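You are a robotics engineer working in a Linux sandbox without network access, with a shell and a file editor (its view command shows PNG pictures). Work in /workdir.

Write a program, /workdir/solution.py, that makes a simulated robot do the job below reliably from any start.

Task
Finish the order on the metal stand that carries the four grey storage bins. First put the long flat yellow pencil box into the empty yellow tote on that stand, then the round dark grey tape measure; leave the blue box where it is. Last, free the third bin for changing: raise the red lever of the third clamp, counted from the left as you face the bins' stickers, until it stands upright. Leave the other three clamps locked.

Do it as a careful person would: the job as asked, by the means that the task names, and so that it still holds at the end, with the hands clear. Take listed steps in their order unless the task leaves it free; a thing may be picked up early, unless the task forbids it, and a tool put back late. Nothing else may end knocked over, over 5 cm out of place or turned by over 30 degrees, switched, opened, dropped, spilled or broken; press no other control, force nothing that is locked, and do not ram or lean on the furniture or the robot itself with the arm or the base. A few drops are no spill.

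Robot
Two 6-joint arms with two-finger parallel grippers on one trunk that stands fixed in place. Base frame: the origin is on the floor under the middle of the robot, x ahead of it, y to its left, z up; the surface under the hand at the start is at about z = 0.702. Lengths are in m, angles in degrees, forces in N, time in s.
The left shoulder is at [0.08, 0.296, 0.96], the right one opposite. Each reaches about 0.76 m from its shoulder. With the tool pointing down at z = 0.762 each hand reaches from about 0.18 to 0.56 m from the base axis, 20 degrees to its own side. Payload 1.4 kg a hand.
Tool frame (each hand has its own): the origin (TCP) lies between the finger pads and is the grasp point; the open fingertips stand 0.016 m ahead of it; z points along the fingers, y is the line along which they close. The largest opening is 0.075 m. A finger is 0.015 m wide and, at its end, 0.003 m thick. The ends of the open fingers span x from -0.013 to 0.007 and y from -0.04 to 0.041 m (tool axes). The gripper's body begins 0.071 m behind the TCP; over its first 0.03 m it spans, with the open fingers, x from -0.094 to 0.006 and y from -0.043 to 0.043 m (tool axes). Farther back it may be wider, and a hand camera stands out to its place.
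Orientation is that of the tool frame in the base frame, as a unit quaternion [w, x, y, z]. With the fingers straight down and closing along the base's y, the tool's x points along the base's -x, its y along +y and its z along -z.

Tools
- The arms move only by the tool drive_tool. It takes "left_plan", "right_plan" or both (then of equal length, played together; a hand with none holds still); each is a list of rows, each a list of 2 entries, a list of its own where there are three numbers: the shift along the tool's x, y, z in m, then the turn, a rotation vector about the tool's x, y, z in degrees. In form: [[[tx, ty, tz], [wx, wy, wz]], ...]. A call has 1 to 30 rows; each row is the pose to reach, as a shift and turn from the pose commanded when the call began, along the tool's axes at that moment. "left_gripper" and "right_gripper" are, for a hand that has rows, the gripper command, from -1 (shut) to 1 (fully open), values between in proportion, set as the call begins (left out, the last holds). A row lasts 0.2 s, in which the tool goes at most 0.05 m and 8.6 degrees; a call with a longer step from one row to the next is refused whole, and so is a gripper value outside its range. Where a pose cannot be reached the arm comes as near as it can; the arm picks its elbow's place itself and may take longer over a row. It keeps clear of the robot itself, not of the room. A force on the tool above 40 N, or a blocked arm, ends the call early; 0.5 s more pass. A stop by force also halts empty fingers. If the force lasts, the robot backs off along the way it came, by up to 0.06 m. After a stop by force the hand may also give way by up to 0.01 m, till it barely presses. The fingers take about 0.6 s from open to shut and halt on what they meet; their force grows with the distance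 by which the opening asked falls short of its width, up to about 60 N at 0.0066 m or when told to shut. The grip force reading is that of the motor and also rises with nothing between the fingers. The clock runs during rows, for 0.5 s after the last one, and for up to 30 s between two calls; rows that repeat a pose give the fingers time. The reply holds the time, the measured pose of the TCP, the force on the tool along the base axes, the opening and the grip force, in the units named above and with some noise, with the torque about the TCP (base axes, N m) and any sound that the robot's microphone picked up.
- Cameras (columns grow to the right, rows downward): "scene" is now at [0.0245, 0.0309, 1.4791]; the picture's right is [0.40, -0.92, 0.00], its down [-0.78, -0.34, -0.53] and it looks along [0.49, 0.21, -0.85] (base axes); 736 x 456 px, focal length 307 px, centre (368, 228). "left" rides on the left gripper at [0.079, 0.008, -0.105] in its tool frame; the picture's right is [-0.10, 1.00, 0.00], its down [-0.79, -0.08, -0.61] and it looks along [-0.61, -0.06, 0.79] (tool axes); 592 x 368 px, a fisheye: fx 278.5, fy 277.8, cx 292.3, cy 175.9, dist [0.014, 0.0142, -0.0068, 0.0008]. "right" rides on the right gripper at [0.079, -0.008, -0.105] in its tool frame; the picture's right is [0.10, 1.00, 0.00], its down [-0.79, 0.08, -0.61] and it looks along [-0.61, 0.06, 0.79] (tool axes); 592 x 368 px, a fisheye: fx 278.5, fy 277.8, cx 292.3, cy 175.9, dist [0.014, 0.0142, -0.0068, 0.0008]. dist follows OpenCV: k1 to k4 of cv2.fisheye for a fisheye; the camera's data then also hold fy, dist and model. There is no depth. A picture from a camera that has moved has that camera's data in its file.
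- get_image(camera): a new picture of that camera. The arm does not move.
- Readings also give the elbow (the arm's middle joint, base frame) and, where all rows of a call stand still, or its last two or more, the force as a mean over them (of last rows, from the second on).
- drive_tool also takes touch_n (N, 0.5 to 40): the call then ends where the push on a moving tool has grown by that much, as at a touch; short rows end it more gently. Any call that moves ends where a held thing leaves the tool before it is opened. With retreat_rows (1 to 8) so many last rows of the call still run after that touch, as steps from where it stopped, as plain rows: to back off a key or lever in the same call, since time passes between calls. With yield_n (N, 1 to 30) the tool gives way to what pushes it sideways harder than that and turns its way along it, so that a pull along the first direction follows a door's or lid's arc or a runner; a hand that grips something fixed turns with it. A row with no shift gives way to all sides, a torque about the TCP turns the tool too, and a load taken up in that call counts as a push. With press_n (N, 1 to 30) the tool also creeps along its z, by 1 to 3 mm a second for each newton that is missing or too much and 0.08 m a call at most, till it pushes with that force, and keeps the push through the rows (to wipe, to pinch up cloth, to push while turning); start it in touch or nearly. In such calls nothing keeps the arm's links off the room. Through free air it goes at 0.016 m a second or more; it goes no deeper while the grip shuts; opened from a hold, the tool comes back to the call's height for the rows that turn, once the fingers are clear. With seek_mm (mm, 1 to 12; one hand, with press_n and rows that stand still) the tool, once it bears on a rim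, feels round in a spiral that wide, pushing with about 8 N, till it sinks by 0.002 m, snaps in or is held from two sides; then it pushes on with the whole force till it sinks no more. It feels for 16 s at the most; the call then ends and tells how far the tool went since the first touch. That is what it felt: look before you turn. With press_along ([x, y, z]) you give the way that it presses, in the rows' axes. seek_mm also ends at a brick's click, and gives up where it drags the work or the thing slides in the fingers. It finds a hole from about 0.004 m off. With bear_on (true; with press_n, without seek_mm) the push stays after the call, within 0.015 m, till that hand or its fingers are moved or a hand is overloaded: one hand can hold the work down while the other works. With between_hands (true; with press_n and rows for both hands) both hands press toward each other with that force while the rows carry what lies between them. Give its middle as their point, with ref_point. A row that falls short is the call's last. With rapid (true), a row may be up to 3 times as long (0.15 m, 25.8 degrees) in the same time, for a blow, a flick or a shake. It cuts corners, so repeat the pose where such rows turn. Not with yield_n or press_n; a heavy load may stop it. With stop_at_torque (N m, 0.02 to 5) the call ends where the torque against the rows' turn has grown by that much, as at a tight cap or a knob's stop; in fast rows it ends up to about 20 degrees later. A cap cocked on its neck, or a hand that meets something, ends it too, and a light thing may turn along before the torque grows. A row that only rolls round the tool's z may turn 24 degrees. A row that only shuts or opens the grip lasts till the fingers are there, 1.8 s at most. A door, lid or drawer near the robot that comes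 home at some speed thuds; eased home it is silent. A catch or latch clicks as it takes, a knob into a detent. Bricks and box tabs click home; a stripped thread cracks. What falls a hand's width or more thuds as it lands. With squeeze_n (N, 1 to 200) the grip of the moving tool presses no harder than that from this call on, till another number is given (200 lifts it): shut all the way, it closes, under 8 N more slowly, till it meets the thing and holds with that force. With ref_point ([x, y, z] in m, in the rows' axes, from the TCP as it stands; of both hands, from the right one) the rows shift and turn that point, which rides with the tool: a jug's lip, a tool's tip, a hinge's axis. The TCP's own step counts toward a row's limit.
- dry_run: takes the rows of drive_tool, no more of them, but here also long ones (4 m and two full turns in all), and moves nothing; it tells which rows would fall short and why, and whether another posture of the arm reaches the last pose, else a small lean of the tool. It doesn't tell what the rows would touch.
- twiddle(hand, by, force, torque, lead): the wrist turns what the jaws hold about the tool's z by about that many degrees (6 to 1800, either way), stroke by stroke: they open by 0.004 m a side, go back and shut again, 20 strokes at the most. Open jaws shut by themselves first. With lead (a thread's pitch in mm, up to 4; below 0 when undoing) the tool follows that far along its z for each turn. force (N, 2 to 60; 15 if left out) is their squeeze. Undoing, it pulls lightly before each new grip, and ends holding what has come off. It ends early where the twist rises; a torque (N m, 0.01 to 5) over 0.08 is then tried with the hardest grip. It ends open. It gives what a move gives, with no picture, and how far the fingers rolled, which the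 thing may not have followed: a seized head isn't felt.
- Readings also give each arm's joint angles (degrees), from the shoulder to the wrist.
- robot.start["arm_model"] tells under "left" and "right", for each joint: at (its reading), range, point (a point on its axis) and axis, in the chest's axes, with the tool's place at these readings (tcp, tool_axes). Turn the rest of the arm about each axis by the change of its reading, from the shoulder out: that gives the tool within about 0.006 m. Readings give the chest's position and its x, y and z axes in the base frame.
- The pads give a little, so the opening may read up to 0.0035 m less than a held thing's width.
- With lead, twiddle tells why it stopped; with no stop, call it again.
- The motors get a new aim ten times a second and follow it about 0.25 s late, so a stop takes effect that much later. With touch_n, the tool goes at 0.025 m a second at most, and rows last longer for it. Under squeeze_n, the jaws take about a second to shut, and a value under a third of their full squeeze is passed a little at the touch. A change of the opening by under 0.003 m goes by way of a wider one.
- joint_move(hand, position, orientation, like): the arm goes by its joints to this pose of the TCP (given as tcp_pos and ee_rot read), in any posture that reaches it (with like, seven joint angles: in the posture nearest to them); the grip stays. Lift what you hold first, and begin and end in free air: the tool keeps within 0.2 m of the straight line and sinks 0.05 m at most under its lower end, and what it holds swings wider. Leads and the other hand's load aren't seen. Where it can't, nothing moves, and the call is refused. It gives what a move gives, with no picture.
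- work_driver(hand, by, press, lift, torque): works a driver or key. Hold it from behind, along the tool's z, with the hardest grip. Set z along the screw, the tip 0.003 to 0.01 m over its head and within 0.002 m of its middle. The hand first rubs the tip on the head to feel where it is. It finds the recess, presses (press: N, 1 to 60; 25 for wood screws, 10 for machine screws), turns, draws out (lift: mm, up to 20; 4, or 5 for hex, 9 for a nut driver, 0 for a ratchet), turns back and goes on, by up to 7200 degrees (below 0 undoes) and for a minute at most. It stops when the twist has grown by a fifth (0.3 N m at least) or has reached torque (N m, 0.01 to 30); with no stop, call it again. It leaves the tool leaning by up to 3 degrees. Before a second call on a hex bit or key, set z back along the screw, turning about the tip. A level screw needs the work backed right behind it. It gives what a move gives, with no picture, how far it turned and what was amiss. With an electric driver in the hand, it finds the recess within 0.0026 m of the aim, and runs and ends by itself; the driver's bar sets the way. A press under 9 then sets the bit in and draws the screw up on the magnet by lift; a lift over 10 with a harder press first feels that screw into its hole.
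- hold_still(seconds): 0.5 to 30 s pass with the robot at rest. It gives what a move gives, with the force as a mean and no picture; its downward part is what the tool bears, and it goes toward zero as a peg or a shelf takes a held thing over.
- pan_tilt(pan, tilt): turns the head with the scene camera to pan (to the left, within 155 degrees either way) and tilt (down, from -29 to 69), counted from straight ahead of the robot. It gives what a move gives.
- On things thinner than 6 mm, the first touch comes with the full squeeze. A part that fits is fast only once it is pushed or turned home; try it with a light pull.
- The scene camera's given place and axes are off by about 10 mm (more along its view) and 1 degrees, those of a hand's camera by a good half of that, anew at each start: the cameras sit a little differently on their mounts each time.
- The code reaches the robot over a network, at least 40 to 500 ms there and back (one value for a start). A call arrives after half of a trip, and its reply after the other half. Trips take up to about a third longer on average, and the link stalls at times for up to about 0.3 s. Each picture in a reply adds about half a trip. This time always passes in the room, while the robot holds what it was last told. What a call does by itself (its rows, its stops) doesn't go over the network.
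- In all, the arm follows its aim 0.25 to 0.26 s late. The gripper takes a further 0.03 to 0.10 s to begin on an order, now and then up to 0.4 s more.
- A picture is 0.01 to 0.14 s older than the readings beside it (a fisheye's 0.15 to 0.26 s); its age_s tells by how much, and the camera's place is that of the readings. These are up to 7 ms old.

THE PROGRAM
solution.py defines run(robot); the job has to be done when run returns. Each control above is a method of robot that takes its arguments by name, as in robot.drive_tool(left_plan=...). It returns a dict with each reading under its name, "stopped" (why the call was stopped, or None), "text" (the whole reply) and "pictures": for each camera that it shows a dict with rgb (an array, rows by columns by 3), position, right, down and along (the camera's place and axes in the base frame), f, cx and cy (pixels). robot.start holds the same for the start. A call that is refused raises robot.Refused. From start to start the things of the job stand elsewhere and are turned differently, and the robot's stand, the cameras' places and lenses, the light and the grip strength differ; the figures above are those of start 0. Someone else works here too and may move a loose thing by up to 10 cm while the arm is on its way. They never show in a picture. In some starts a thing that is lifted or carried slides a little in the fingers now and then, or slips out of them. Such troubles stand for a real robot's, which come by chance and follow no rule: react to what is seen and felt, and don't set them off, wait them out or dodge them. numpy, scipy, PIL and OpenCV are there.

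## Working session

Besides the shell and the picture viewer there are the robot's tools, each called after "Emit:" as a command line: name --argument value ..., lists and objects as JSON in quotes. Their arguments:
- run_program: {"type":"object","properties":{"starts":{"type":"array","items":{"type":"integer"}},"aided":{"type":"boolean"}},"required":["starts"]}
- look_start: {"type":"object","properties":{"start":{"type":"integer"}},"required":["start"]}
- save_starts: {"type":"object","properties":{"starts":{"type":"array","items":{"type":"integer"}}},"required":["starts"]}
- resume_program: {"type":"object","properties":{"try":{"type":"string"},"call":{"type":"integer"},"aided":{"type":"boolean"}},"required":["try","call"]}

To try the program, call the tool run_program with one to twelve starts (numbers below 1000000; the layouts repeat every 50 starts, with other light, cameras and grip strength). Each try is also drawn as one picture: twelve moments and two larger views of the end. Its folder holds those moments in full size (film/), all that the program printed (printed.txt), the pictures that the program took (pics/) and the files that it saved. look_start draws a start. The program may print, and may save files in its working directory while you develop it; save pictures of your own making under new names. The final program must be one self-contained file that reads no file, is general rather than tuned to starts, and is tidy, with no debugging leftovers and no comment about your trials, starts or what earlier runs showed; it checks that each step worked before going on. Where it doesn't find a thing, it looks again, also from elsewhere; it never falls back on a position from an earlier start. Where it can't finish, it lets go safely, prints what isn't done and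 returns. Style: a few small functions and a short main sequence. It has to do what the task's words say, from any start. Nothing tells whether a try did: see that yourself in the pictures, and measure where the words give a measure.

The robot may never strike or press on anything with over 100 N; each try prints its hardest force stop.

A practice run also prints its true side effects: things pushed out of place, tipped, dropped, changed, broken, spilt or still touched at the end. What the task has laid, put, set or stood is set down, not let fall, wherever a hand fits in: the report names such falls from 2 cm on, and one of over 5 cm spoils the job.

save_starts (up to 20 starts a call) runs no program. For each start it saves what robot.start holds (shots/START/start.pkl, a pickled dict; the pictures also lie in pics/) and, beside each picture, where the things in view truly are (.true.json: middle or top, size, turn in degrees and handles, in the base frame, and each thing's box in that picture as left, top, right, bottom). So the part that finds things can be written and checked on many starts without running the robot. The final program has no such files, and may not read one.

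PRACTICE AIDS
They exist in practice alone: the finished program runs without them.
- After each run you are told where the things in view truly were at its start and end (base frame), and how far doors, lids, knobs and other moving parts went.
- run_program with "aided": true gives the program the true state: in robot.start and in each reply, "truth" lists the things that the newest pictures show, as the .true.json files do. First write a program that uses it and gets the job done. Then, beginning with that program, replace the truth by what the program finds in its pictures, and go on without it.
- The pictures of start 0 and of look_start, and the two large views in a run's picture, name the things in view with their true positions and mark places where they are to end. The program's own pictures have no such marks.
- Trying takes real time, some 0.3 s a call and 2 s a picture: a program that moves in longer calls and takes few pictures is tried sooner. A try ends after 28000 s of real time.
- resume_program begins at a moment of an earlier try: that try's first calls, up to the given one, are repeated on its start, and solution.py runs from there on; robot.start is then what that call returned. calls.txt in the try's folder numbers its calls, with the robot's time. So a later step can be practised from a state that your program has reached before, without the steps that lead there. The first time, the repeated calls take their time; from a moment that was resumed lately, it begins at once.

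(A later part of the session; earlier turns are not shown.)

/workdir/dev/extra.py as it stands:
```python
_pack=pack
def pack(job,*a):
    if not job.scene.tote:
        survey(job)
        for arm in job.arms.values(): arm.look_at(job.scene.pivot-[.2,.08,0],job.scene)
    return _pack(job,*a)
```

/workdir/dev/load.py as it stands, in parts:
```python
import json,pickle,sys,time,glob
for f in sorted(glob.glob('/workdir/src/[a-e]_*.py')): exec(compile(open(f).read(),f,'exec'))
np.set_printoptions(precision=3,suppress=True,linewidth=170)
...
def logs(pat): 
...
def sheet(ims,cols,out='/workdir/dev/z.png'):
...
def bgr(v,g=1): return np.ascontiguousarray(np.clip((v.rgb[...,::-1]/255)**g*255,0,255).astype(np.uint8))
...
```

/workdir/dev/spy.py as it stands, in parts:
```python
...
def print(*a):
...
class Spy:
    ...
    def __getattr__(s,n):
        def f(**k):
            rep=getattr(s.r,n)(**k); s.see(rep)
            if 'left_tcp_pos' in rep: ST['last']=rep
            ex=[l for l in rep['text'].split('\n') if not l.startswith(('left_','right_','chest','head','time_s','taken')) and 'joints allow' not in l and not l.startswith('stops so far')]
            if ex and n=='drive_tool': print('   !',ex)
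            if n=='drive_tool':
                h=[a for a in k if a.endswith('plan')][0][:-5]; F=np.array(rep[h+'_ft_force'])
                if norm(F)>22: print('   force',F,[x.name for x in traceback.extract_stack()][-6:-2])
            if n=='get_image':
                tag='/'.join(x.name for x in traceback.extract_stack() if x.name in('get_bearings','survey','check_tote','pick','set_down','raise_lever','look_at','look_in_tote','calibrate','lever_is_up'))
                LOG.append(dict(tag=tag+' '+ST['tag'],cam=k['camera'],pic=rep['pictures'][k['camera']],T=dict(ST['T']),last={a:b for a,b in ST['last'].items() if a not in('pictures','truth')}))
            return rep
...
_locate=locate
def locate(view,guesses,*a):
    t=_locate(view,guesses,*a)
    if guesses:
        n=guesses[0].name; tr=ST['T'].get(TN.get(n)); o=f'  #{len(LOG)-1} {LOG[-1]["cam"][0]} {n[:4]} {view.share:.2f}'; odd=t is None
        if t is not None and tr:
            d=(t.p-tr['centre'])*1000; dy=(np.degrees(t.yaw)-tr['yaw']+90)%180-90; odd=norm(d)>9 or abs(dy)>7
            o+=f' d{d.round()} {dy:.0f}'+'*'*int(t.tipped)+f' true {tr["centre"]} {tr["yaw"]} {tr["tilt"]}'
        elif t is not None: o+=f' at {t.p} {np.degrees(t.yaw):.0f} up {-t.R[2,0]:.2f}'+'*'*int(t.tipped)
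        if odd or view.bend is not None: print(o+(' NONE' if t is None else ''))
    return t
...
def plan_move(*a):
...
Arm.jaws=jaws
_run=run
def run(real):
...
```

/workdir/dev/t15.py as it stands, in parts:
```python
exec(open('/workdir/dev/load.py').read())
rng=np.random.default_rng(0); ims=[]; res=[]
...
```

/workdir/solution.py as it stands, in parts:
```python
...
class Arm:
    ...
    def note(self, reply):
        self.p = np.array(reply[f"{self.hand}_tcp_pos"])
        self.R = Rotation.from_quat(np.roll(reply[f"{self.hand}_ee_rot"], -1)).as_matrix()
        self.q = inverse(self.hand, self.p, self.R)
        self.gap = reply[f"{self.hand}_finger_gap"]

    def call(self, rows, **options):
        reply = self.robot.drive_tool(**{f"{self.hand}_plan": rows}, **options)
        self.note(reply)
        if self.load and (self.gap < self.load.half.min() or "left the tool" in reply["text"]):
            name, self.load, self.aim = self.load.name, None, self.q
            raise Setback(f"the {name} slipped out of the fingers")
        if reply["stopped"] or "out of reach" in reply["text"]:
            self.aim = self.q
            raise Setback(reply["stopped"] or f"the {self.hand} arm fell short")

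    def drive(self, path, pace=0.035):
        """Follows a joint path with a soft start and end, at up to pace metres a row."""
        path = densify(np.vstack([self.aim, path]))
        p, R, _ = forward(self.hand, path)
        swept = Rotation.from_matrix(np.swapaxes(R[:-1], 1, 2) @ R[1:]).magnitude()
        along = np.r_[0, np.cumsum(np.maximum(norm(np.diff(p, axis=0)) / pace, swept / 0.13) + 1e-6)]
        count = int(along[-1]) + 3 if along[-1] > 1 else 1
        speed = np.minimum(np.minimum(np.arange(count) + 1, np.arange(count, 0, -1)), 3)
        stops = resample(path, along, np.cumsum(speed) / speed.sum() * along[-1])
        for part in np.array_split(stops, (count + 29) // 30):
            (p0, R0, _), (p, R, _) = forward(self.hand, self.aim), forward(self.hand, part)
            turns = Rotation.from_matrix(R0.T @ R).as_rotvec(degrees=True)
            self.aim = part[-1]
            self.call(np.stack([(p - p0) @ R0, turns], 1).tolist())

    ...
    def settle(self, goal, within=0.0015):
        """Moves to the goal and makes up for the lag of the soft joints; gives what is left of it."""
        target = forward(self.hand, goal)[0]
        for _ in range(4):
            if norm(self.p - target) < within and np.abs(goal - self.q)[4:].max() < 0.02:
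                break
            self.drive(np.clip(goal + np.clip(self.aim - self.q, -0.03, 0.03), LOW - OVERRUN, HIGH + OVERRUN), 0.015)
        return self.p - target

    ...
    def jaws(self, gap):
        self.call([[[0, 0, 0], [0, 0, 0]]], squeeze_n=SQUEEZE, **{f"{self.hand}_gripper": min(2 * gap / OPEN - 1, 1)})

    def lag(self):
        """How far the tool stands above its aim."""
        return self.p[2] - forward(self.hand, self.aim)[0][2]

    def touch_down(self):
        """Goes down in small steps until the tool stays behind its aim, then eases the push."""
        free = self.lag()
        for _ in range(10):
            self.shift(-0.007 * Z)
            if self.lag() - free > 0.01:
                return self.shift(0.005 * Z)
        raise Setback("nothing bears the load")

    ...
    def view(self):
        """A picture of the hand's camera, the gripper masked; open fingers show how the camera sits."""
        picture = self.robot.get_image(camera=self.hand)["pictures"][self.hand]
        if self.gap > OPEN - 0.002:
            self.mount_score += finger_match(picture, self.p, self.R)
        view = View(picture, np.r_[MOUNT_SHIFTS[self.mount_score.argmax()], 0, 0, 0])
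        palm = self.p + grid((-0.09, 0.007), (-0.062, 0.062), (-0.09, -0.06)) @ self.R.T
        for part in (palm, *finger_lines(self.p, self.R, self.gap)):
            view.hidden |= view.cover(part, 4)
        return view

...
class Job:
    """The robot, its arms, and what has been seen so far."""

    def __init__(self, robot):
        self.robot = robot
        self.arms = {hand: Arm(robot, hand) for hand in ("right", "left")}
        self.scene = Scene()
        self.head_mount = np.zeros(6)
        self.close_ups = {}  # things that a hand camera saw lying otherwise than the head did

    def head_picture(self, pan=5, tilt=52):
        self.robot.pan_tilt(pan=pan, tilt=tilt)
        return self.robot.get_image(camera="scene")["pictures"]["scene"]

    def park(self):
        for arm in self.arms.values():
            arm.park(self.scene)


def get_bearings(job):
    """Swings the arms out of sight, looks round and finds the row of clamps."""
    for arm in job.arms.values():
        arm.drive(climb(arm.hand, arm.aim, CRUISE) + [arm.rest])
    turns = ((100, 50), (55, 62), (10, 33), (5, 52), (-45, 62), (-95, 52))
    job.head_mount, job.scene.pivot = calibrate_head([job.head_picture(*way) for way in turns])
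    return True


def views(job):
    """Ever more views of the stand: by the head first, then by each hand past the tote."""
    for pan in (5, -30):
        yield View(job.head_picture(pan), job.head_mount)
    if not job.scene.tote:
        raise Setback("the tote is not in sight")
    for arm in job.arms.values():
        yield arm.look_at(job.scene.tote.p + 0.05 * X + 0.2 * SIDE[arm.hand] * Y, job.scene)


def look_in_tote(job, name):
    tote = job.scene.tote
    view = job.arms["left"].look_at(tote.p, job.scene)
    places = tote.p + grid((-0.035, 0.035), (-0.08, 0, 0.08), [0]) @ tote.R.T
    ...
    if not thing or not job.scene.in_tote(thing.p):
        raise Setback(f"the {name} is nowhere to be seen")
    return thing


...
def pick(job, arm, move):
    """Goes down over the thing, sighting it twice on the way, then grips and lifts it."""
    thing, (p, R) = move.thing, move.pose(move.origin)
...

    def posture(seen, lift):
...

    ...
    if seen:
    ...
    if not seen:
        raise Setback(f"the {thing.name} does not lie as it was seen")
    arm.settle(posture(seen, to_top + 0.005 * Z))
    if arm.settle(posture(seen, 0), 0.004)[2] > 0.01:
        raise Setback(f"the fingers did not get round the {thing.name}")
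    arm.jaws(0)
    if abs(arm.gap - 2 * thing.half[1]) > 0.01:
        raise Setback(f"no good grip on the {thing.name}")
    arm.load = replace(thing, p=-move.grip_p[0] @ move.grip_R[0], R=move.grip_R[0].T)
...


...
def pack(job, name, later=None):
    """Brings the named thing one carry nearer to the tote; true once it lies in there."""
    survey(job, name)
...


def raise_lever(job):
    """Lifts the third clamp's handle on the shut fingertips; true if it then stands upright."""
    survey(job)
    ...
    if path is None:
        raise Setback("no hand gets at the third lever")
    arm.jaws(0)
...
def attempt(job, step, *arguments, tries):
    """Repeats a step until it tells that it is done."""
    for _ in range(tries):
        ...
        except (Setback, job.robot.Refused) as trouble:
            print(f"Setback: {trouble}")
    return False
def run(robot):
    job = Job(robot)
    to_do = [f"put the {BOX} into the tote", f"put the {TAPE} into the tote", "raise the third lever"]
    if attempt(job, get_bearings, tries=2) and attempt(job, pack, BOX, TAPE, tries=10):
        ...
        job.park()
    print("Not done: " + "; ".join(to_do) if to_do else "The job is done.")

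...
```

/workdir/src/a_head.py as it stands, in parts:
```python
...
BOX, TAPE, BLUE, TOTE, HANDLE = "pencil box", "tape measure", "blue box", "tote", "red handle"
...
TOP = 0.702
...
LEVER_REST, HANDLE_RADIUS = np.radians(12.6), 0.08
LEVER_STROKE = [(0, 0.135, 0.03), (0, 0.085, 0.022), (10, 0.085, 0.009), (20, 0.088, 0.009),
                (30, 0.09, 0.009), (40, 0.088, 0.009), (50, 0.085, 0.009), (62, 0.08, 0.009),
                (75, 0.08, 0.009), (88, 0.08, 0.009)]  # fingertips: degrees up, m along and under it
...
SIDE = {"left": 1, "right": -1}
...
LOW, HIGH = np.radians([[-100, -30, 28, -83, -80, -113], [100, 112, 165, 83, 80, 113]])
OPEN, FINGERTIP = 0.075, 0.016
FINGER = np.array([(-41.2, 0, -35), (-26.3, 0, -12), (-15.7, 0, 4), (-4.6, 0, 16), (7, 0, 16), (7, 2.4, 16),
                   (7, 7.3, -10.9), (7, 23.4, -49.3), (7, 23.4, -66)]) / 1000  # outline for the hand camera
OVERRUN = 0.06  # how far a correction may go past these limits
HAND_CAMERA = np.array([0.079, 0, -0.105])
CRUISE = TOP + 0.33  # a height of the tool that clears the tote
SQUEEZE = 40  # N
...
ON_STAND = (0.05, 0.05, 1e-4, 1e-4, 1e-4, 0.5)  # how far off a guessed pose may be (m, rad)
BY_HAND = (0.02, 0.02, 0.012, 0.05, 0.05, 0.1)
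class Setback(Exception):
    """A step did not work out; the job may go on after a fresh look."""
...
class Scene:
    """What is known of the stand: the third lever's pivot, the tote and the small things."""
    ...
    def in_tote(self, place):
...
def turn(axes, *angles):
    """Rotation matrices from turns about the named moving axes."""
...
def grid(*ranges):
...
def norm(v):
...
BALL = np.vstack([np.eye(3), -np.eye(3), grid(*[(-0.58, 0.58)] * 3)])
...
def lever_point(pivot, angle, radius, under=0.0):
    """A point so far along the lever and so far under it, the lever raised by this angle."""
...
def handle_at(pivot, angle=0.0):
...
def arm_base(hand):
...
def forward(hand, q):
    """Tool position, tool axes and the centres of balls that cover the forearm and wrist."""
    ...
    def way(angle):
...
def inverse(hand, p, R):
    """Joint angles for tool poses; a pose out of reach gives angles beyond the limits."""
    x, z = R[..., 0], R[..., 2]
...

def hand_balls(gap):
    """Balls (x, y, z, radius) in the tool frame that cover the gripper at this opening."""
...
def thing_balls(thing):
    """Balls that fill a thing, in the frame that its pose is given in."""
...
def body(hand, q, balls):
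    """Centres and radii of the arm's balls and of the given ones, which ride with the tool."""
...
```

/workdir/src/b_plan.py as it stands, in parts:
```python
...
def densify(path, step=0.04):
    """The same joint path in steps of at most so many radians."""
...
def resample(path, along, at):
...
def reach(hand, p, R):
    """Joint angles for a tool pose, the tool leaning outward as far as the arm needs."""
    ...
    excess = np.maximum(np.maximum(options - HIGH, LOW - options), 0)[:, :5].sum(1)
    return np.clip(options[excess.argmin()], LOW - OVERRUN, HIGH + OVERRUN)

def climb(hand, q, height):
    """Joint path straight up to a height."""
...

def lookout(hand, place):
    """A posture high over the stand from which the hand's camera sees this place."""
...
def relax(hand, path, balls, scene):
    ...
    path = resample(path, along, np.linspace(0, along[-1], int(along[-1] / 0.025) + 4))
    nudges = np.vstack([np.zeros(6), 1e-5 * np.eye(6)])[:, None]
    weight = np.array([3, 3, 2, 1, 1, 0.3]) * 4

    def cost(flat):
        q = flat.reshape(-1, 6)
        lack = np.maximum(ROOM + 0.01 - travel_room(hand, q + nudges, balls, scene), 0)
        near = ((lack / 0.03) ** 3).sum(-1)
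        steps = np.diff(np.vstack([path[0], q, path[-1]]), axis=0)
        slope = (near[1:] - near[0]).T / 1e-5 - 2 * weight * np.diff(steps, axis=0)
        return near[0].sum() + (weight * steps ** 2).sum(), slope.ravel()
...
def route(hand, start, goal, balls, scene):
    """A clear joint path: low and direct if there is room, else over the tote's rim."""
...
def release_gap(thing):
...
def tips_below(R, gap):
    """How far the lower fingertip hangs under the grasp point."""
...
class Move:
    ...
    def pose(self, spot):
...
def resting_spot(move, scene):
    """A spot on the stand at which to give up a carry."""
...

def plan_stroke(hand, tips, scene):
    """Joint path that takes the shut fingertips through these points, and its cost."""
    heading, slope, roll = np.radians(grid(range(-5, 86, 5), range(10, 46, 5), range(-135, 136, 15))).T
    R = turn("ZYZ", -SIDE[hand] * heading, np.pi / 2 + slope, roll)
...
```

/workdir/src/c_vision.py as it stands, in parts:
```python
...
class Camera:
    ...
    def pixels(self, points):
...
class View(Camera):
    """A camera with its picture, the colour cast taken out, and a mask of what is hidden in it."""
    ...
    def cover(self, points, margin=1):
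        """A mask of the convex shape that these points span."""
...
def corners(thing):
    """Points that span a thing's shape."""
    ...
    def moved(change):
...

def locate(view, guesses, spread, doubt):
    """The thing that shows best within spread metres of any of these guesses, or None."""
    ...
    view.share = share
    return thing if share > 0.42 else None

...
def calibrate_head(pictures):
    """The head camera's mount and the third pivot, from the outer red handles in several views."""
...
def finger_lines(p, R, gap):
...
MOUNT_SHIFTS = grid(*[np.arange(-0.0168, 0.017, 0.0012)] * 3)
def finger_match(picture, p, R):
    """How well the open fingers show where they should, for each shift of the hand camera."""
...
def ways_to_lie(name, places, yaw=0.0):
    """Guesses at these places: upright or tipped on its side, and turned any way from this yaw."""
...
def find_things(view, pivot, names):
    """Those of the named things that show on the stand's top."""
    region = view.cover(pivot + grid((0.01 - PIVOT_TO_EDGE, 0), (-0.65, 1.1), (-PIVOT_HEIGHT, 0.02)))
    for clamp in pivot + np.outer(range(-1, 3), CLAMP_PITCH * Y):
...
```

```bash
cd /workdir && cp -r src /tmp/src_v1 && python3 - <<'E'
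def sub(f,a,b):
    s=open(f).read(); assert s.count(a)==1,(f,a,s.count(a)); open(f,'w').write(s.replace(a,b))
sub('src/a_head.py','''OVERRUN = 0.06  # how far a correction may go past these limits
''','')
sub('src/a_head.py','''OPEN, FINGERTIP =''','''OVERRUN = 0.06  # how far a correction may go past these limits
STIFFNESS = np.array([80, 80, 80, 10, 10, 10])  # N m per rad
OPEN, FINGERTIP =''')
sub('src/a_head.py','''def hand_balls(gap):''','''def limited(q):
    return np.clip(q, LOW - OVERRUN, HIGH + OVERRUN)


def shifted(hand, q, by):
    """Joint angles that put the tool so far from where these angles put it."""
    p, R, _ = forward(hand, q)
    return limited(inverse(hand, p + by, R))


def hand_balls(gap):''')
sub('src/b_plan.py','np.clip(options[excess.argmin()], LOW - OVERRUN, HIGH + OVERRUN)','limited(options[excess.argmin()])')
sub('src/b_plan.py','''def plan_stroke(hand, tips, scene):
    """Joint path that takes the shut fingertips through these points, and its cost."""
''','''def plan_stroke(hand, scene):
    """Joint path that takes the shut fingertips under the third lever and up, and its cost."""
    angle, radius, under = np.transpose(LEVER_STROKE)
    tips = lever_point(scene.pivot - 0.006 * SIDE[hand] * Y, np.radians(angle), radius, under)
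''')
sub('src/c_vision.py','def locate(view, guesses, spread, doubt):','def locate(view, guesses, spread, doubt, least=0.42):')
sub('src/c_vision.py','share > 0.42 else','share > least else')
sub('src/c_vision.py','(-0.65, 1.1)','(-0.65, 0.8)')
E
cat > src/d_arm.py <<'E'


# ---------------------------------------------------------------- motion

class Arm:
    """One arm: its readings, the posture last commanded (aim), and its moves."""

    def __init__(self, robot, hand):
        self.robot, self.hand = robot, hand
        self.load = None  # the held thing, in the tool frame
        self.note(robot.start)
        self.aim = self.q
        self.mount_score = finger_match(robot.start["pictures"][hand], self.p, self.R)

    def note(self, reply):
        self.p = np.array(reply[f"{self.hand}_tcp_pos"])
        self.R = Rotation.from_quat(np.roll(reply[f"{self.hand}_ee_rot"], -1)).as_matrix()
        self.q = inverse(self.hand, self.p, self.R)
        self.elbow = np.array(reply[f"{self.hand}_elbow"])
        self.gap = reply[f"{self.hand}_finger_gap"]

    def play(self, postures, **options):
        """Plays one row for each posture; a stop, or the loss of the load, is a setback."""
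        (p0, R0, _), (p, R, _) = forward(self.hand, self.aim), forward(self.hand, postures)
        rows = np.stack([(p - p0) @ R0, Rotation.from_matrix(R0.T @ R).as_rotvec(degrees=True)], 1)
        reply = self.robot.drive_tool(**{f"{self.hand}_plan": rows.tolist()}, **options)
        self.note(reply)
        cut_short = reply["stopped"] or "out of reach" in reply["text"]
        self.aim = self.q if cut_short else postures[-1]
        if self.load and (self.gap < self.load.half.min() or "left the tool" in reply["text"]):
            name, self.load = self.load.name, None
            raise Setback(f"the {name} slipped out of the fingers")
        if cut_short:
            raise Setback(reply["stopped"] or f"the {self.hand} arm fell short")

    def drive(self, path, pace=0.035):
        """Follows a joint path with a soft start and end, at up to pace metres a row."""
        path = densify(np.vstack([self.aim, path]))
        p, R, _ = forward(self.hand, path)
        swept = Rotation.from_matrix(np.swapaxes(R[:-1], 1, 2) @ R[1:]).magnitude()
        along = np.r_[0, np.cumsum(np.maximum(norm(np.diff(p, axis=0)) / pace, swept / 0.13) + 1e-6)]
        count = int(along[-1]) + 3 if along[-1] > 1 else 1
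        speed = np.minimum(np.minimum(np.arange(count) + 1, np.arange(count, 0, -1)), 3)
        stops = resample(path, along, np.cumsum(speed) / speed.sum() * along[-1])
        for part in np.array_split(stops, (count + 29) // 30):
            self.play(part)

    def balls(self):
        return np.vstack([hand_balls(self.gap)] + ([thing_balls(self.load)] if self.load else []))

    def travel(self, goal, scene):
        self.drive(route(self.hand, self.aim, goal, self.balls(), scene))

    def settle(self, goal, within=0.0015):
        """Moves to the goal and makes up for the lag of the soft joints; gives what is left of it."""
        target = forward(self.hand, goal)[0]
        for _ in range(4):
            if norm(self.p - target) < within and np.abs(goal - self.q)[4:].max() < 0.02:
                break
            self.drive(limited(goal + np.clip(self.aim - self.q, -0.03, 0.03)), 0.015)
        return self.p - target

    def shift(self, by):
        self.drive(shifted(self.hand, self.aim, np.linspace(0.25, 1, 4)[:, None] * by), 0.015)

    def rise(self, by):
        self.drive(climb(self.hand, self.aim, self.p[2] + by), 0.02)

    def jaws(self, gap):
        self.play(self.aim[None], squeeze_n=SQUEEZE, **{f"{self.hand}_gripper": min(2 * gap / OPEN - 1, 1)})

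    def lag(self):
        """How far the tool stands above its aim."""
        return self.p[2] - forward(self.hand, self.aim)[0][2]

    def touch_down(self):
        """Goes down in small steps until the tool stays behind its aim, then eases the push."""
        free = self.lag()
        for _ in range(10):
            self.shift(-0.007 * Z)
            if self.lag() - free > 0.01:
                return self.shift(0.005 * Z)
        raise Setback("nothing bears the load")

    def heave(self):
        """Pushes upward a little harder each time, until what holds the tool down gives way."""
        start, height = self.aim, self.p[2]
        heights = forward(self.hand, start + NUDGES)[0][:, 2]
        give = (heights[1:] - heights[0]) / NUDGE / STIFFNESS
        for newtons in range(2, 22, 2):
            self.drive(limited(start + newtons * give), 0.02)
            if self.p[2] > height + 0.02:
                return
        raise Setback("the lever does not give way")

    def park(self, scene):
        """Swings out of the head's sight, with a load less far so that it stays over the stand."""
        rest = resting_posture(self.hand, loaded=bool(self.load))
        if np.abs(self.aim - rest).max() > 0.1:
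            self.travel(rest, scene)
            self.anchor()

    def anchor(self):
        """Commands the aim outright, since rows only count from a pose that a stop leaves unknown."""
        p, R, _ = forward(self.hand, self.aim)
        orientation = np.roll(Rotation.from_matrix(R).as_quat(), 1)
        self.note(self.robot.joint_move(hand=self.hand, position=p.tolist(), orientation=orientation.tolist()))

    def hide(self, view):
        """Masks the arm and its load in a view of the head's camera."""
        upper = np.linspace(arm_base(self.hand), self.elbow, 7)
        for centre, radius in [*zip(*body(self.hand, self.q, self.balls())), *product(upper, [0.05])]:
            view.hidden |= view.cover(centre + (radius + 0.012) * BALL)

    def view(self):
        """A picture of the hand's camera, the gripper masked; open fingers show how the camera sits."""
        picture = self.robot.get_image(camera=self.hand)["pictures"][self.hand]
        if self.gap > OPEN - 0.002:
            self.mount_score += finger_match(picture, self.p, self.R)
        view = View(picture, np.r_[MOUNT_SHIFTS[self.mount_score.argmax()], 0, 0, 0])
        palm = self.p + grid((-0.09, 0.007), (-0.062, 0.062), (-0.09, -0.06)) @ self.R.T
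        for part in (palm, *finger_lines(self.p, self.R, self.gap)):
            view.hidden |= view.cover(part, 4)
        return view

    def look_at(self, place, scene):
        self.travel(lookout(self.hand, np.r_[place[:2], TOP]), scene)
        view = self.view()
        self.park(scene)
        return view
E
cat > src/e_job.py <<'E'


# ---------------------------------------------------------------- the job

class Job:
    """The robot, its arms, and what has been seen so far."""

    def __init__(self, robot):
        self.robot = robot
        self.arms = {hand: Arm(robot, hand) for hand in ("right", "left")}
        self.scene = Scene()
        self.head_mount = np.zeros(6)
        self.close_ups = {}  # things that a hand camera saw lying otherwise than the head did

    def head_picture(self, pan, tilt):
        self.robot.pan_tilt(pan=pan, tilt=tilt)
        return self.robot.get_image(camera="scene")["pictures"]["scene"]

    def head_view(self, pan=5):
        view = View(self.head_picture(pan, 52), self.head_mount)
        for arm in self.arms.values():
            arm.hide(view)
        return view


def attempt(step, *arguments, tries=3):
    """Repeats a step until it tells that it is done."""
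    for _ in range(tries):
        try:
            if step(*arguments):
                return True
        except (Setback, arguments[0].robot.Refused) as trouble:
            print(f"Setback: {trouble}")
    return False


def get_bearings(job):
    """Swings the arms out of sight, looks round and finds the row of clamps."""
    for arm in job.arms.values():
        arm.drive(climb(arm.hand, arm.aim, CRUISE) + [resting_posture(arm.hand)])
        arm.anchor()
    turns = ((100, 50), (55, 62), (10, 33), (5, 52), (-45, 62), (-95, 52))
    job.head_mount, job.scene.pivot = calibrate_head([job.head_picture(*way) for way in turns])
    return True


def park_arms(job):
    for arm in job.arms.values():
        arm.park(job.scene)
    return True


def views(job):
    """Ever more views of the stand: by the head first, then by each free hand past the tote."""
    yield job.head_view()
    yield job.head_view(-30)
    if not job.scene.tote:
        raise Setback("the tote is not in sight")
    for arm in job.arms.values():
        if not arm.load:
            yield arm.look_at(job.scene.tote.p + 0.05 * X + 0.2 * SIDE[arm.hand] * Y, job.scene)


def tote_stays(job):
    """Whether the tote still stands where it was seen."""
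    known = job.scene.tote
    tote = locate(job.head_view(), ways_to_lie(TOTE, [known.p], known.yaw), 0.11, ON_STAND, least=0.33)
    return bool(tote) and norm(corners(tote) - corners(known)).max() < 0.025


def survey(job):
    """Finds the tote and the loose things afresh; those packed in it only if it has moved."""
    park_arms(job)
    scene = job.scene
    found = {name: thing for name, thing in scene.items.items() if scene.in_tote(thing.p)}
    if found and not tote_stays(job):
        found = {}
    settled = [*found, *(arm.load.name for arm in job.arms.values() if arm.load)]
    names = [name for name in (TOTE, BLUE, BOX, TAPE) if name not in settled]
    for view in views(job):
        found = find_things(view, scene.pivot, names) | found
        scene.tote = found.get(TOTE, scene.tote)
        if found.keys() >= set(names):
            break
    else:
        view = job.arms["right" if job.arms["left"].load else "left"].look_at(scene.tote.p, scene)
        found |= find_in_tote(view, scene, {BOX, TAPE} & set(names) - found.keys())
    scene.items = {name: thing for name, thing in found.items() if name != TOTE}


def pick(job, arm, move):
    """Goes down over the thing, sighting it twice on the way, then grips and lifts it."""
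    thing, (p, R) = move.thing, move.pose(move.origin)
    to_top = (thing.p[2] + thing.half[2] + tips_below(R, OPEN) - p[2]) * Z

    def posture(seen, lift):
        return reach(arm.hand, seen.p + seen.R @ thing.R.T @ (p - thing.p) + lift,
                     turn("Z", seen.yaw - thing.yaw) @ R)

    arm.jaws(OPEN)
    arm.travel(posture(thing, to_top + 0.04 * Z), job.scene)
    seen = locate(arm.view(), ways_to_lie(thing.name, [thing.p], thing.yaw), 0.045, BY_HAND)
    if seen and (seen.tipped != thing.tipped or np.cos(seen.yaw - thing.yaw) < 0.95):
        job.close_ups[thing.name], seen = seen, None
    if seen:
        arm.settle(posture(seen, to_top + 0.014 * Z), 0.003)
        seen = locate(arm.view(), [seen], 0.015, BY_HAND)
    if not seen:
        raise Setback(f"the {thing.name} does not lie as it was seen")
    arm.settle(posture(seen, to_top + 0.005 * Z))
    if arm.settle(posture(seen, 0), 0.004)[2] > 0.01:
        raise Setback(f"the fingers did not get round the {thing.name}")
    arm.jaws(0)
    if abs(arm.gap - 2 * thing.half[1]) > 0.01:
        raise Setback(f"no good grip on the {thing.name}")
    arm.load = replace(job.scene.items.pop(thing.name), p=-move.grip_p[0] @ move.grip_R[0], R=move.grip_R[0].T)
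    arm.rise(0.06)


def set_down(job, arm, move, spot):
    """Takes the load to a spot, with an eye on the tote, lowers it until it bears and lets go."""
    thing, (p, R) = move.thing, move.pose(spot)
    for height in [CRUISE, p[2] + 0.06][not job.scene.in_tote(spot):]:
        if not tote_stays(job):
            raise Setback("the tote is not where it was seen")
        arm.travel(reach(arm.hand, np.r_[p[:2], height], R), job.scene)
    if norm(arm.settle(reach(arm.hand, p + 0.025 * Z, R), 0.003)) > 0.015:
        raise Setback(f"something is in the way of the {thing.name}")
    arm.touch_down()
    arm.load = None
    arm.jaws(release_gap(thing))
    arm.rise(0.07)
    laid = replace(thing, p=spot[:3] + thing.half[2] * Z, R=turn("Z", spot[3]))
    job.scene.items[thing.name] = locate(arm.view(), [laid], 0.04, BY_HAND) or laid


def give_up(job, arm, move):
    """Ends a carry that went wrong: the hand lifts clear and puts any load back on the stand."""
    if not arm.load:
        arm.jaws(max(arm.gap, release_gap(move.thing)))
    arm.rise(CRUISE - arm.p[2] if job.scene.in_tote(arm.p) else 0.06)
    if arm.load:
        survey(job)
        set_down(job, arm, move, resting_spot(move, job.scene))
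    return True


def pack(job, name, later=None):
    """Brings the named thing one carry nearer to the tote; true once it lies in there."""
    survey(job)
    thing, close = job.scene.items.get(name), job.close_ups.pop(name, None)
    if not thing:
        raise Setback(f"the {name} is nowhere to be seen")
    if job.scene.in_tote(thing.p):
        return True
    if close and norm(close.p - thing.p) < 0.05:
        job.scene.items[name] = replace(close, p=np.r_[thing.p[:2], TOP + close.half[2]], R=turn("Z", close.yaw))
    move = plan_move(name, job.scene, later)
    arm = job.arms[move.hand]
    try:
        pick(job, arm, move)
        set_down(job, arm, move, move.goal)
    except (Setback, job.robot.Refused):
        attempt(give_up, job, arm, move, tries=5)
        raise
    return False


def sight_handle(arm, pivot):
    """The third clamp's handle as the hand's camera shows it, and the angle it is raised by."""
    guesses = [handle_at(pivot, angle) for angle in np.radians(range(0, 101, 20))]
    handle = locate(arm.view(), guesses, 0.03, BY_HAND)
    if not handle:
        return None, 0.0
    return handle, np.arctan2(-handle.R[2, 0], handle.R[0, 0]) - LEVER_REST


def raise_lever(job):
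    """Lifts the third clamp's handle on the shut fingertips; true if it then stands upright."""
    survey(job)
    pivot = job.scene.pivot
    strokes = {hand: plan_stroke(hand, job.scene) for hand in job.arms}
    arm = job.arms[min(strokes, key=lambda hand: strokes[hand][1])]
    path = strokes[arm.hand][0]
    if path is None:
        raise Setback("no hand gets at the third lever")
    arm.jaws(0)
    arm.travel(climb(arm.hand, path[0], TOP + 0.12)[-1], job.scene)
    handle, angle = sight_handle(arm, pivot)
    if handle and angle < 0.2:
        path = shifted(arm.hand, path, handle.p - handle_at(pivot).p)
    arm.settle(path[0])
    arm.drive(path[1:3], 0.01)
    arm.heave()
    arm.drive(path[norm(forward(arm.hand, path)[0] - arm.p).argmin():], 0.01)
    arm.shift(np.array([-0.05, 0.02 * SIDE[arm.hand], 0.01]))
    return sight_handle(arm, pivot)[1] > np.radians(65)


def run(robot):
    job = Job(robot)
    steps = [("find the stand's clamps", lambda: attempt(get_bearings, job)),
             (f"put the {BOX} into the tote", lambda: attempt(pack, job, BOX, TAPE, tries=12)),
             (f"put the {TAPE} into the tote", lambda: attempt(pack, job, TAPE, tries=12)),
             ("raise the third clamp's lever", lambda: attempt(raise_lever, job))]
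    while steps and steps[0][1]():
        del steps[0]
    if job.scene.tote:
        attempt(park_arms, job)
    print("Not done: " + "; ".join(what for what, _ in steps) if steps else "The job is done.")
E
python3 - <<'E'
def sub(f,a,b):
    s=open(f).read(); assert s.count(a)==1,(f,a,s.count(a)); open(f,'w').write(s.replace(a,b))
import os; os.chdir('/workdir')
sub('src/a_head.py','''OPEN, FINGERTIP =''','''NUDGE = 1e-5
NUDGES = np.vstack([np.zeros(6), NUDGE * np.eye(6)])  # for slopes by the joint angles
OPEN, FINGERTIP =''')
sub('src/b_plan.py','''    nudges = np.vstack([np.zeros(6), 1e-5 * np.eye(6)])[:, None]
''','')
sub('src/b_plan.py','q + nudges','q + NUDGES[:, None]')
sub('src/b_plan.py','.T / 1e-5','.T / NUDGE')
sub('src/b_plan.py','''def lookout(''','''def resting_posture(hand, loaded=False):
    """A posture out of the head's sight; a load is kept over the stand."""
    return np.radians([20 * SIDE[hand], 18, 70, 70, 0, 0] if loaded else [70 * SIDE[hand], 5, 85, 65, 0, 0])


def lookout(''')
sub('src/d_arm.py','''        """Swings out of the head's sight, with a load less far so that it stays over the stand."""
''','')
open('src/c_vision.py','a').write('''

def find_in_tote(view, scene, names):
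    """Those of the named things that a view from above shows on the tote's floor."""
    places = scene.tote.p + grid((-0.035, 0.035), (-0.08, 0, 0.08), [0]) @ scene.tote.R.T
    things = [locate(view, ways_to_lie(name, places), 0.05, BY_HAND) for name in names]
    return {thing.name: thing for thing in things if thing and scene.in_tote(thing.p)}
''')
s=open('dev/spy.py').read()
s=s.replace("def locate(view,guesses,*a):\n    t=_locate(view,guesses,*a)","def locate(view,guesses,*a,**k):\n    t=_locate(view,guesses,*a,**k)")
s=s.replace("'check_tote'","'tote_stays','extra'").replace("if ex and n=='drive_tool'","if ex and n in('drive_tool','joint_move')")
s=s.replace("_run=run","""_settle=Arm.settle
def settle(s,goal,*a):
    tr=[]; _d=s.drive; t=forward(s.hand,goal)[0]
    def d(*x): _d(*x); e=(s.p-t)*1000; tr.append('%.0f/%.0f'%(e@np.cross(Z,np.cross(s.R[:,1],Z)),e[2]))
    s.drive=d
    try: return _settle(s,goal,*a)
    finally: del s.drive; print('     settle',traceback.extract_stack()[-2].name,*tr)
Arm.settle=settle
_heave=Arm.heave
def heave(s):
    tr=[]; _d=s.drive; pv=np.array(ST['T']['third clamp lever']['pivot'])
    def d(*x): tr.append(((s.p+FINGERTIP*s.R[:,2]-pv)*1000).round()); _d(*x)
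    s.drive=d
    try: return _heave(s)
    finally: del s.drive; print('  heave',*tr,((s.p+FINGERTIP*s.R[:,2]-pv)*1000).round())
Arm.heave=heave
_anchor=Arm.anchor
def anchor(s):
    t=forward(s.hand,s.aim)[0]; a=s.p-t; _anchor(s); print('     anchor',(a*1000).round(),((s.p-t)*1000).round())
Arm.anchor=anchor
_sh=sight_handle
def sight_handle(arm,pivot):
    h,a=_sh(arm,pivot); print('  HANDLE',h and ((h.p-handle_at(pivot,a).p)*1000).round(),'%.0f'%np.degrees(a),'true',ST['T']['third clamp lever']['now']); return h,a
_run=run""")
open('dev/spy.py','w').write(s)
open('dev/extra.py','w').write('''_rl=raise_lever
def extra(job):
    park_arms(job); print('EXTRA')
    for v in views(job): print('  false:',list(find_things(v,job.scene.pivot,[TOTE,BLUE,BOX,TAPE]).keys()-{TOTE,BLUE}))
    print('  intote:',list(find_in_tote(job.arms['left'].look_at(job.scene.tote.p,job.scene),job.scene,[BOX,TAPE])))
def raise_lever(job):
    if not ST.get('x'): ST['x']=1; extra(job)
    return _rl(job)
''')
exec(open('dev/load.py').read())
for h in SIDE: print(forward(h,resting_posture(h,True))[0])
E
cat src/[a-e]_*.py dev/spy.py dev/extra.py > solution.py
```

```text
[0.43  0.435 1.04 ]
[ 0.43  -0.435  1.04 ]
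```

Emit:
run_program --starts '[9,10,11]' --aided true

```text
start 9: the program ran to its end; ended at 339 s after 192 calls; force stops 0; side effects: none; picture: runs/013_start9/film.png
truly, at the start (base frame, m): pencil box middle [0.53, -0.188, 0.714], turned -164.0 degrees; spare tote middle [0.476, 0.196, 0.822], turned -17.0 degrees; tape measure middle [0.37, -0.126, 0.735], turned -132.0 degrees; third clamp lever middle [0.59, -0.072, 0.743], turned to -0.0 degrees (shut 0.0, open 100.0); stationery box middle [0.473, -0.37, 0.724], turned -90.0 degrees; fourth clamp lever middle [0.59, -0.556, 0.743], turned to -0.0 degrees (shut 0.0, open 100.0); third clamp plunger middle [0.697, -0.072, 0.73], slid to 0.0004 (shut -0.001, open 0.024); fourth clamp plunger middle [0.697, -0.556, 0.73], slid to 0.0004 (shut -0.001, open 0.024); third clamp tip middle [0.741, -0.072, 0.73], slid to 0.002 (shut 0.0, open 0.005)
truly, at the end (base frame, m): pencil box middle [0.489, 0.205, 0.718], turned -127.0 degrees; spare tote middle [0.476, 0.196, 0.822], turned -17.0 degrees; tape measure middle [0.457, 0.275, 0.75], turned 100.0 degrees; third clamp lever middle [0.673, -0.072, 0.787], turned to 99.2 degrees (shut 0.0, open 100.0)
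truly, parts that move: third clamp lever turns from 0 (shut) to 100 (open) degrees: -0 at the start, -0 to 99.2 on the way, 99.2 at the end; fourth clamp lever turns from 0 (shut) to 100 (open) degrees: -0 at the start, -0 to -0 on the way, -0 at the end; third clamp plunger slides from -1 (shut) to 24 (open) mm: 0.4 at the start, 0.4 to 21.8 on the way, 21.8 at the end; fourth clamp plunger slides from -1 (shut) to 24 (open) mm: 0.4 at the start, 0.4 to 0.4 on the way, 0.4 at the end; third clamp tip slides from 0 (shut) to 5 (open) mm: 2 at the start, 0 to 2.1 on the way, -0 at the end; fourth clamp tip slides from 0 (shut) to 5 (open) mm: 2 at the start, 2 to 2 on the way, 2 at the end
Not done: raise the third clamp's lever

start 10: the program ran to its end; ended at 317 s after 200 calls; force stops 0; side effects: none; picture: runs/013_start10/film.png
truly, at the start (base frame, m): pencil box middle [0.494, -0.314, 0.714], turned 23.0 degrees; spare tote middle [0.562, 0.13, 0.822], turned -13.0 degrees; tape measure middle [0.447, -0.157, 0.735], turned -14.0 degrees; third clamp lever middle [0.64, -0.072, 0.743], turned to -0.0 degrees (shut 0.0, open 100.0); stationery box middle [0.47, -0.464, 0.724], turned -90.0 degrees; second clamp lever middle [0.64, 0.404, 0.743], turned to -0.0 degrees (shut 0.0, open 100.0); fourth clamp lever middle [0.64, -0.556, 0.743], turned to -0.0 degrees (shut 0.0, open 100.0)
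truly, at the end (base frame, m): spare tote middle [0.565, 0.132, 0.822], turned -11.0 degrees; third clamp lever middle [0.723, -0.072, 0.787], turned to 99.5 degrees (shut 0.0, open 100.0); stationery box middle [0.47, -0.464, 0.724], turned -90.0 degrees
truly, parts that move: third clamp lever turns from 0 (shut) to 100 (open) degrees: -0 at the start, -0 to 99.5 on the way, 99.5 at the end; second clamp lever turns from 0 (shut) to 100 (open) degrees: -0 at the start, -0 to -0 on the way, -0 at the end; fourth clamp lever turns from 0 (shut) to 100 (open) degrees: -0 at the start, -0 to -0 on the way, -0 at the end; fourth clamp plunger slides from -1 (shut) to 24 (open) mm: 0.4 at the start, 0.4 to 0.4 on the way, 0.4 at the end; fourth clamp tip slides from 0 (shut) to 5 (open) mm: 2 at the start, 2 to 2 on the way, 2 at the end; third clamp plunger slides from -1 (shut) to 24 (open) mm: 0.4 at the start, 0.3 to 21.9 on the way, 21.9 at the end; third clamp tip slides from 0 (shut) to 5 (open) mm: 2 at the start, -0 to 2 on the way, -0 at the end
Setback: something is in the way of the pencil box
The job is done.

start 11: the program ran to its end; ended at 372 s after 188 calls; force stops 0; side effects: none; picture: runs/013_start11/film.png
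truly, at the start (base frame, m): pencil box middle [0.557, -0.208, 0.714], turned -96.0 degrees; spare tote middle [0.551, 0.175, 0.822], turned 54.0 degrees; tape measure middle [0.447, -0.138, 0.735], turned 167.0 degrees; third clamp lever middle [0.64, -0.072, 0.743], turned to -0.0 degrees (shut 0.0, open 100.0); stationery box middle [0.555, -0.37, 0.724], turned -90.0 degrees; fourth clamp lever middle [0.64, -0.556, 0.743], turned to -0.0 degrees (shut 0.0, open 100.0); second clamp lever middle [0.64, 0.404, 0.743], turned to -0.0 degrees (shut 0.0, open 100.0); third clamp plunger middle [0.747, -0.072, 0.73], slid to 0.0004 (shut -0.001, open 0.024)
truly, at the end (base frame, m): pencil box middle [0.556, 0.144, 0.718], turned 163.0 degrees; spare tote middle [0.551, 0.175, 0.822], turned 54.0 degrees; tape measure middle [0.488, 0.271, 0.739], turned -78.0 degrees; third clamp lever middle [0.723, -0.072, 0.788], turned to 99.1 degrees (shut 0.0, open 100.0)
truly, parts that move: third clamp lever turns from 0 (shut) to 100 (open) degrees: -0 at the start, -0 to 99.1 on the way, 99.1 at the end; fourth clamp lever turns from 0 (shut) to 100 (open) degrees: -0 at the start, -0 to -0 on the way, -0 at the end; second clamp lever turns from 0 (shut) to 100 (open) degrees: -0 at the start, -0 to -0 on the way, -0 at the end; third clamp plunger slides from -1 (shut) to 24 (open) mm: 0.4 at the start, 0.4 to 21.7 on the way, 21.7 at the end; third clamp tip slides from 0 (shut) to 5 (open) mm: 2 at the start, -0 to 2 on the way, -0 at the end; fourth clamp plunger slides from -1 (shut) to 24 (open) mm: 0.4 at the start, 0.4 to 0.4 on the way, 0.4 at the end; fourth clamp tip slides from 0 (shut) to 5 (open) mm: 2 at the start, 2 to 2 on the way, 2 at the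 end
The job is done.
```

```bash
cd /workdir && cut -c1-170 runs/013_start10/out.txt | grep -v "settle pick\|anchor" ; grep anchor runs/013_start10/out.txt | head -5; for s in 9 11; do sed -n '/EXTRA/,$p' runs/013_start$s/out.txt | grep -v "anchor\|settle\|NONE\|false: \[\]"; done
```

```text
   24 MOVE pencil box right cost 11.6 shift 0.0 lean -14 bank 0 from [ 0.493 -0.314] to [ 0.389 -0.185  0.702]  3s
   34   #7 r penc 0.86 d[ 5.  1. -4.] 1 true [0.494, -0.314, 0.714] 23.0 0
   39   #8 r penc 0.78 d[ 8.  0. -4.] 1 true [0.494, -0.314, 0.714] 23.0 0
   47   gap 0.0581 z 0.717 lag [ 3. -1.  5.]
   59      settle set_down 13/28 13/23 12/23 12/23
   76      settle set_down -1/19 -2/9 0/0 2/-2
   84   #12 r penc 0.93 d[ 4.  1. -3.] 1 true [0.491, -0.324, 0.714] 19.0 0
   84 Setback: something is in the way of the pencil box
   90 MOVE pencil box right cost 10.7 shift 0.0 lean 0 bank 0 from [ 0.49  -0.324] to [ 0.389 -0.26   0.702]  3s
  100   #14 r penc 0.82 d[ 6.  1. -3.] 1 true [0.491, -0.324, 0.714] 19.0 0
  102   #15 r penc 0.79 d[ 4.  1. -4.] 1 true [0.491, -0.324, 0.714] 19.0 0
  109   gap 0.0584 z 0.718 lag [ 1. -1.  4.]
  119      settle set_down 4/7 -2/-2
  127   #17 r penc 0.81 d[ 2.  3. -0.] 1 true [0.391, -0.253, 0.714] -81.0 0
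  134 MOVE pencil box left cost 6.9 shift -0.02 lean 35 bank 3 from [ 0.39  -0.253] to [0.534 0.084 0.707] TOTE 1s
  147   #19 l penc 0.80 d[ -2. -29.   6.] 0 true [0.391, -0.253, 0.714] -81.0 0
  150   #20 l penc 0.72 d[ -3. -23.   7.] 0 true [0.391, -0.253, 0.714] -81.0 0
  157   gap 0.0589 z 0.730 lag [ 2. -2.  8.]
  171      settle set_down -1/2
  178   #23 l penc 0.67 d[ 2. -8.  1.] 0 true [0.533, 0.097, 0.718] -101.0 0
  194 MOVE tape measure left cost 2.8 shift 0.0 lean 35 bank 0 from [ 0.446 -0.153] to [0.564 0.231 0.707] TOTE 1s
  205   #28 l tape 0.76 d[-6. -8.  6.] -2 true [0.449, -0.153, 0.735] -14.0 1
  208   #29 l tape 0.71 d[ -7. -10.   9.] -4 true [0.449, -0.153, 0.735] -14.0 1
  213   gap 0.032 z 0.746 lag [ 2. -0.  5.]
  226      settle set_down -2/1
  234   #32 l tape 0.33 NONE
  244 EXTRA
  245   #35 s penc 0.08 NONE
  245   false: []
  248   #36 s tape 0.56 d[  26. -284.   -3.] -74 true [0.568, 0.237, 0.739] 78.0 1
  248   false: ['tape measure']
  259   #37 r tote 0.42 NONE
  259   #37 r penc 0.33 NONE
  259   #37 r tape 0.40 NONE
  259   false: []
  267   #38 l tote 0.45 d[7. 3. 0.] -1 true [0.562, 0.13, 0.822] -13.0 0
  267   false: []
  277   #39 l penc 0.27 NONE
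  277   #39 l tape 0.16 NONE
  277   intote: []
  290   gap 0.0002 z 1.045 lag [ 1. -0. -1.]
  297   #42 r red  0.96 at [ 0.617 -0.067  0.762] 0 up 0.14
  297   HANDLE [-3.  4. 20.] -4 true -0.0
  299      settle raise_lever -0/-0
  304   heave [-100.    8.   15.] [-99.   8.  21.] [-80.  11.  60.]
  309   #43 r red  0.64 at [ 0.719 -0.071  0.823] 145 up 1.00
  309   HANDLE [16.  0. 13.] 81 true 99.5
  316 The job is done.
    6      anchor [ 2.  1. -1.] [ 1.  1. -1.]
   11      anchor [-0. -4. -1.] [-0. -2. -1.]
   65      anchor [-0.  3. -8.] [-0.  3. -8.]
   89      anchor [ 2. -0. -1.] [ 1. -1. -2.]
  133      anchor [ 1.  0. -6.] [ 1.  0. -6.]
  195 EXTRA
  211   #30 r tote 0.46 d[-12.   2.  -0.] -1 true [0.476, 0.196, 0.822] -17.0 0
  229   intote: []
  243   gap 0.0 z 1.047 lag [-0.  1.  0.]
  250   #35 r red  0.95 at [ 0.57  -0.07   0.742] 0 up 0.21
  250   HANDLE [-1.  2. -5.] -0 true -0.0
  259   heave [-96.   7.  -7.] [-95.   7.  -2.] [-78.  10.  38.]
  264   #36 r red  0.81 at [ 0.677 -0.075  0.795] 5 up 0.95
  264   HANDLE [ 53.  -3. -11.] 60 true 99.2
  278   gap 0.0 z 1.043 lag [ 2.  1. -3.]
  285   #39 r red  0.59 at [ 0.626 -0.069  0.788] 1 up 0.54
  285   HANDLE [44.  2. 14.] 20 true 99.2
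  293   heave [-85.   8.  19.] [-81.   9.  33.] [-75.  12.  52.]
  298   #40 r red  0.82 at [ 0.674 -0.075  0.795] 6 up 0.95
  298   HANDLE [ 49.  -3. -11.] 60 true 99.2
  312   gap 0.0 z 1.041 lag [ 2. -0. -5.]
  318   #43 r red  0.54 at [ 0.636 -0.069  0.795] 2 up 0.79
  318   HANDLE [35.  3.  1.] 40 true 99.2
  326   heave [-84.   7.  20.] [-81.   8.  31.] [-75.  10.  49.]
  331   #44 r red  0.83 at [ 0.674 -0.074  0.795] 7 up 0.95
  331   HANDLE [ 50.  -3. -11.] 60 true 99.2
  339 Not done: raise the third clamp's lever
  285 EXTRA
  303   #36 r tote 0.49 d[ 1. -0.  0.] 0 true [0.551, 0.175, 0.822] 54.0 0
  303   #36 r blue 0.63 d[15. -1.  1.] 1 true [0.555, -0.37, 0.724] -90.0 0
  312   #37 l tape 0.57 d[ 240. -578.   -3.] 36 true [0.488, 0.271, 0.739] -78.0 1
  312   false: ['tape measure']
  324   #38 l penc 0.52 d[-145.   -0.   27.] -32* true [0.556, 0.144, 0.718] 163.0 0
  324   #38 l tape 0.47 d[  56. -151.    7.] 53 true [0.488, 0.271, 0.739] -78.0 1
  324   intote: ['tape measure']
  339   gap 0.0 z 1.044 lag [ 1.  0. -2.]
  346   #41 r red  0.84 at [ 0.621 -0.069  0.756] -1 up 0.22
  346   HANDLE [1. 3. 9.] -0 true -0.0
  357   heave [-95.  11.   6.] [-95.  11.   9.] [-73.  17.  71.]
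  363   #42 r red  0.93 at [ 0.725 -0.078  0.814] 178 up 0.93
  363   HANDLE [-4. -6. 10.] 99 true 99.1
  372 The job is done.
```

```bash
cd /workdir && awk '$2>126 && $2<135' runs/010_start10/calls.txt; cat > /tmp/a.py <<'E'
exec(open('/workdir/dev/load.py').read())
A=list(logs('013_start10')); B=list(logs('013_start11')); C=list(logs('013_start9'))
ims=[]
for e,mark in((A[36],(.594,-.047,.735)),(B[37],(.728,-.307,.735)),(A[32],None),(A[39],None),(B[38],None),(C[32],None)):
    v=View(e['pic'],e['mount']*(e['cam']=='scene')); im=bgr(v,.8)
    if mark: cv2.circle(im,tuple(v.pixels(np.array(mark)).round().astype(int)),22,(0,0,255),1)
    ims.append(cv2.resize(im,(592,368)))
sheet(ims,3)
E
python3 /tmp/a.py
```

```text
72 126.5 s drive_tool
73 127.6 s pan_tilt
74 127.7 s get_image
75 132.4 s drive_tool
76 133.5 s pan_tilt
77 133.6 s get_image
```

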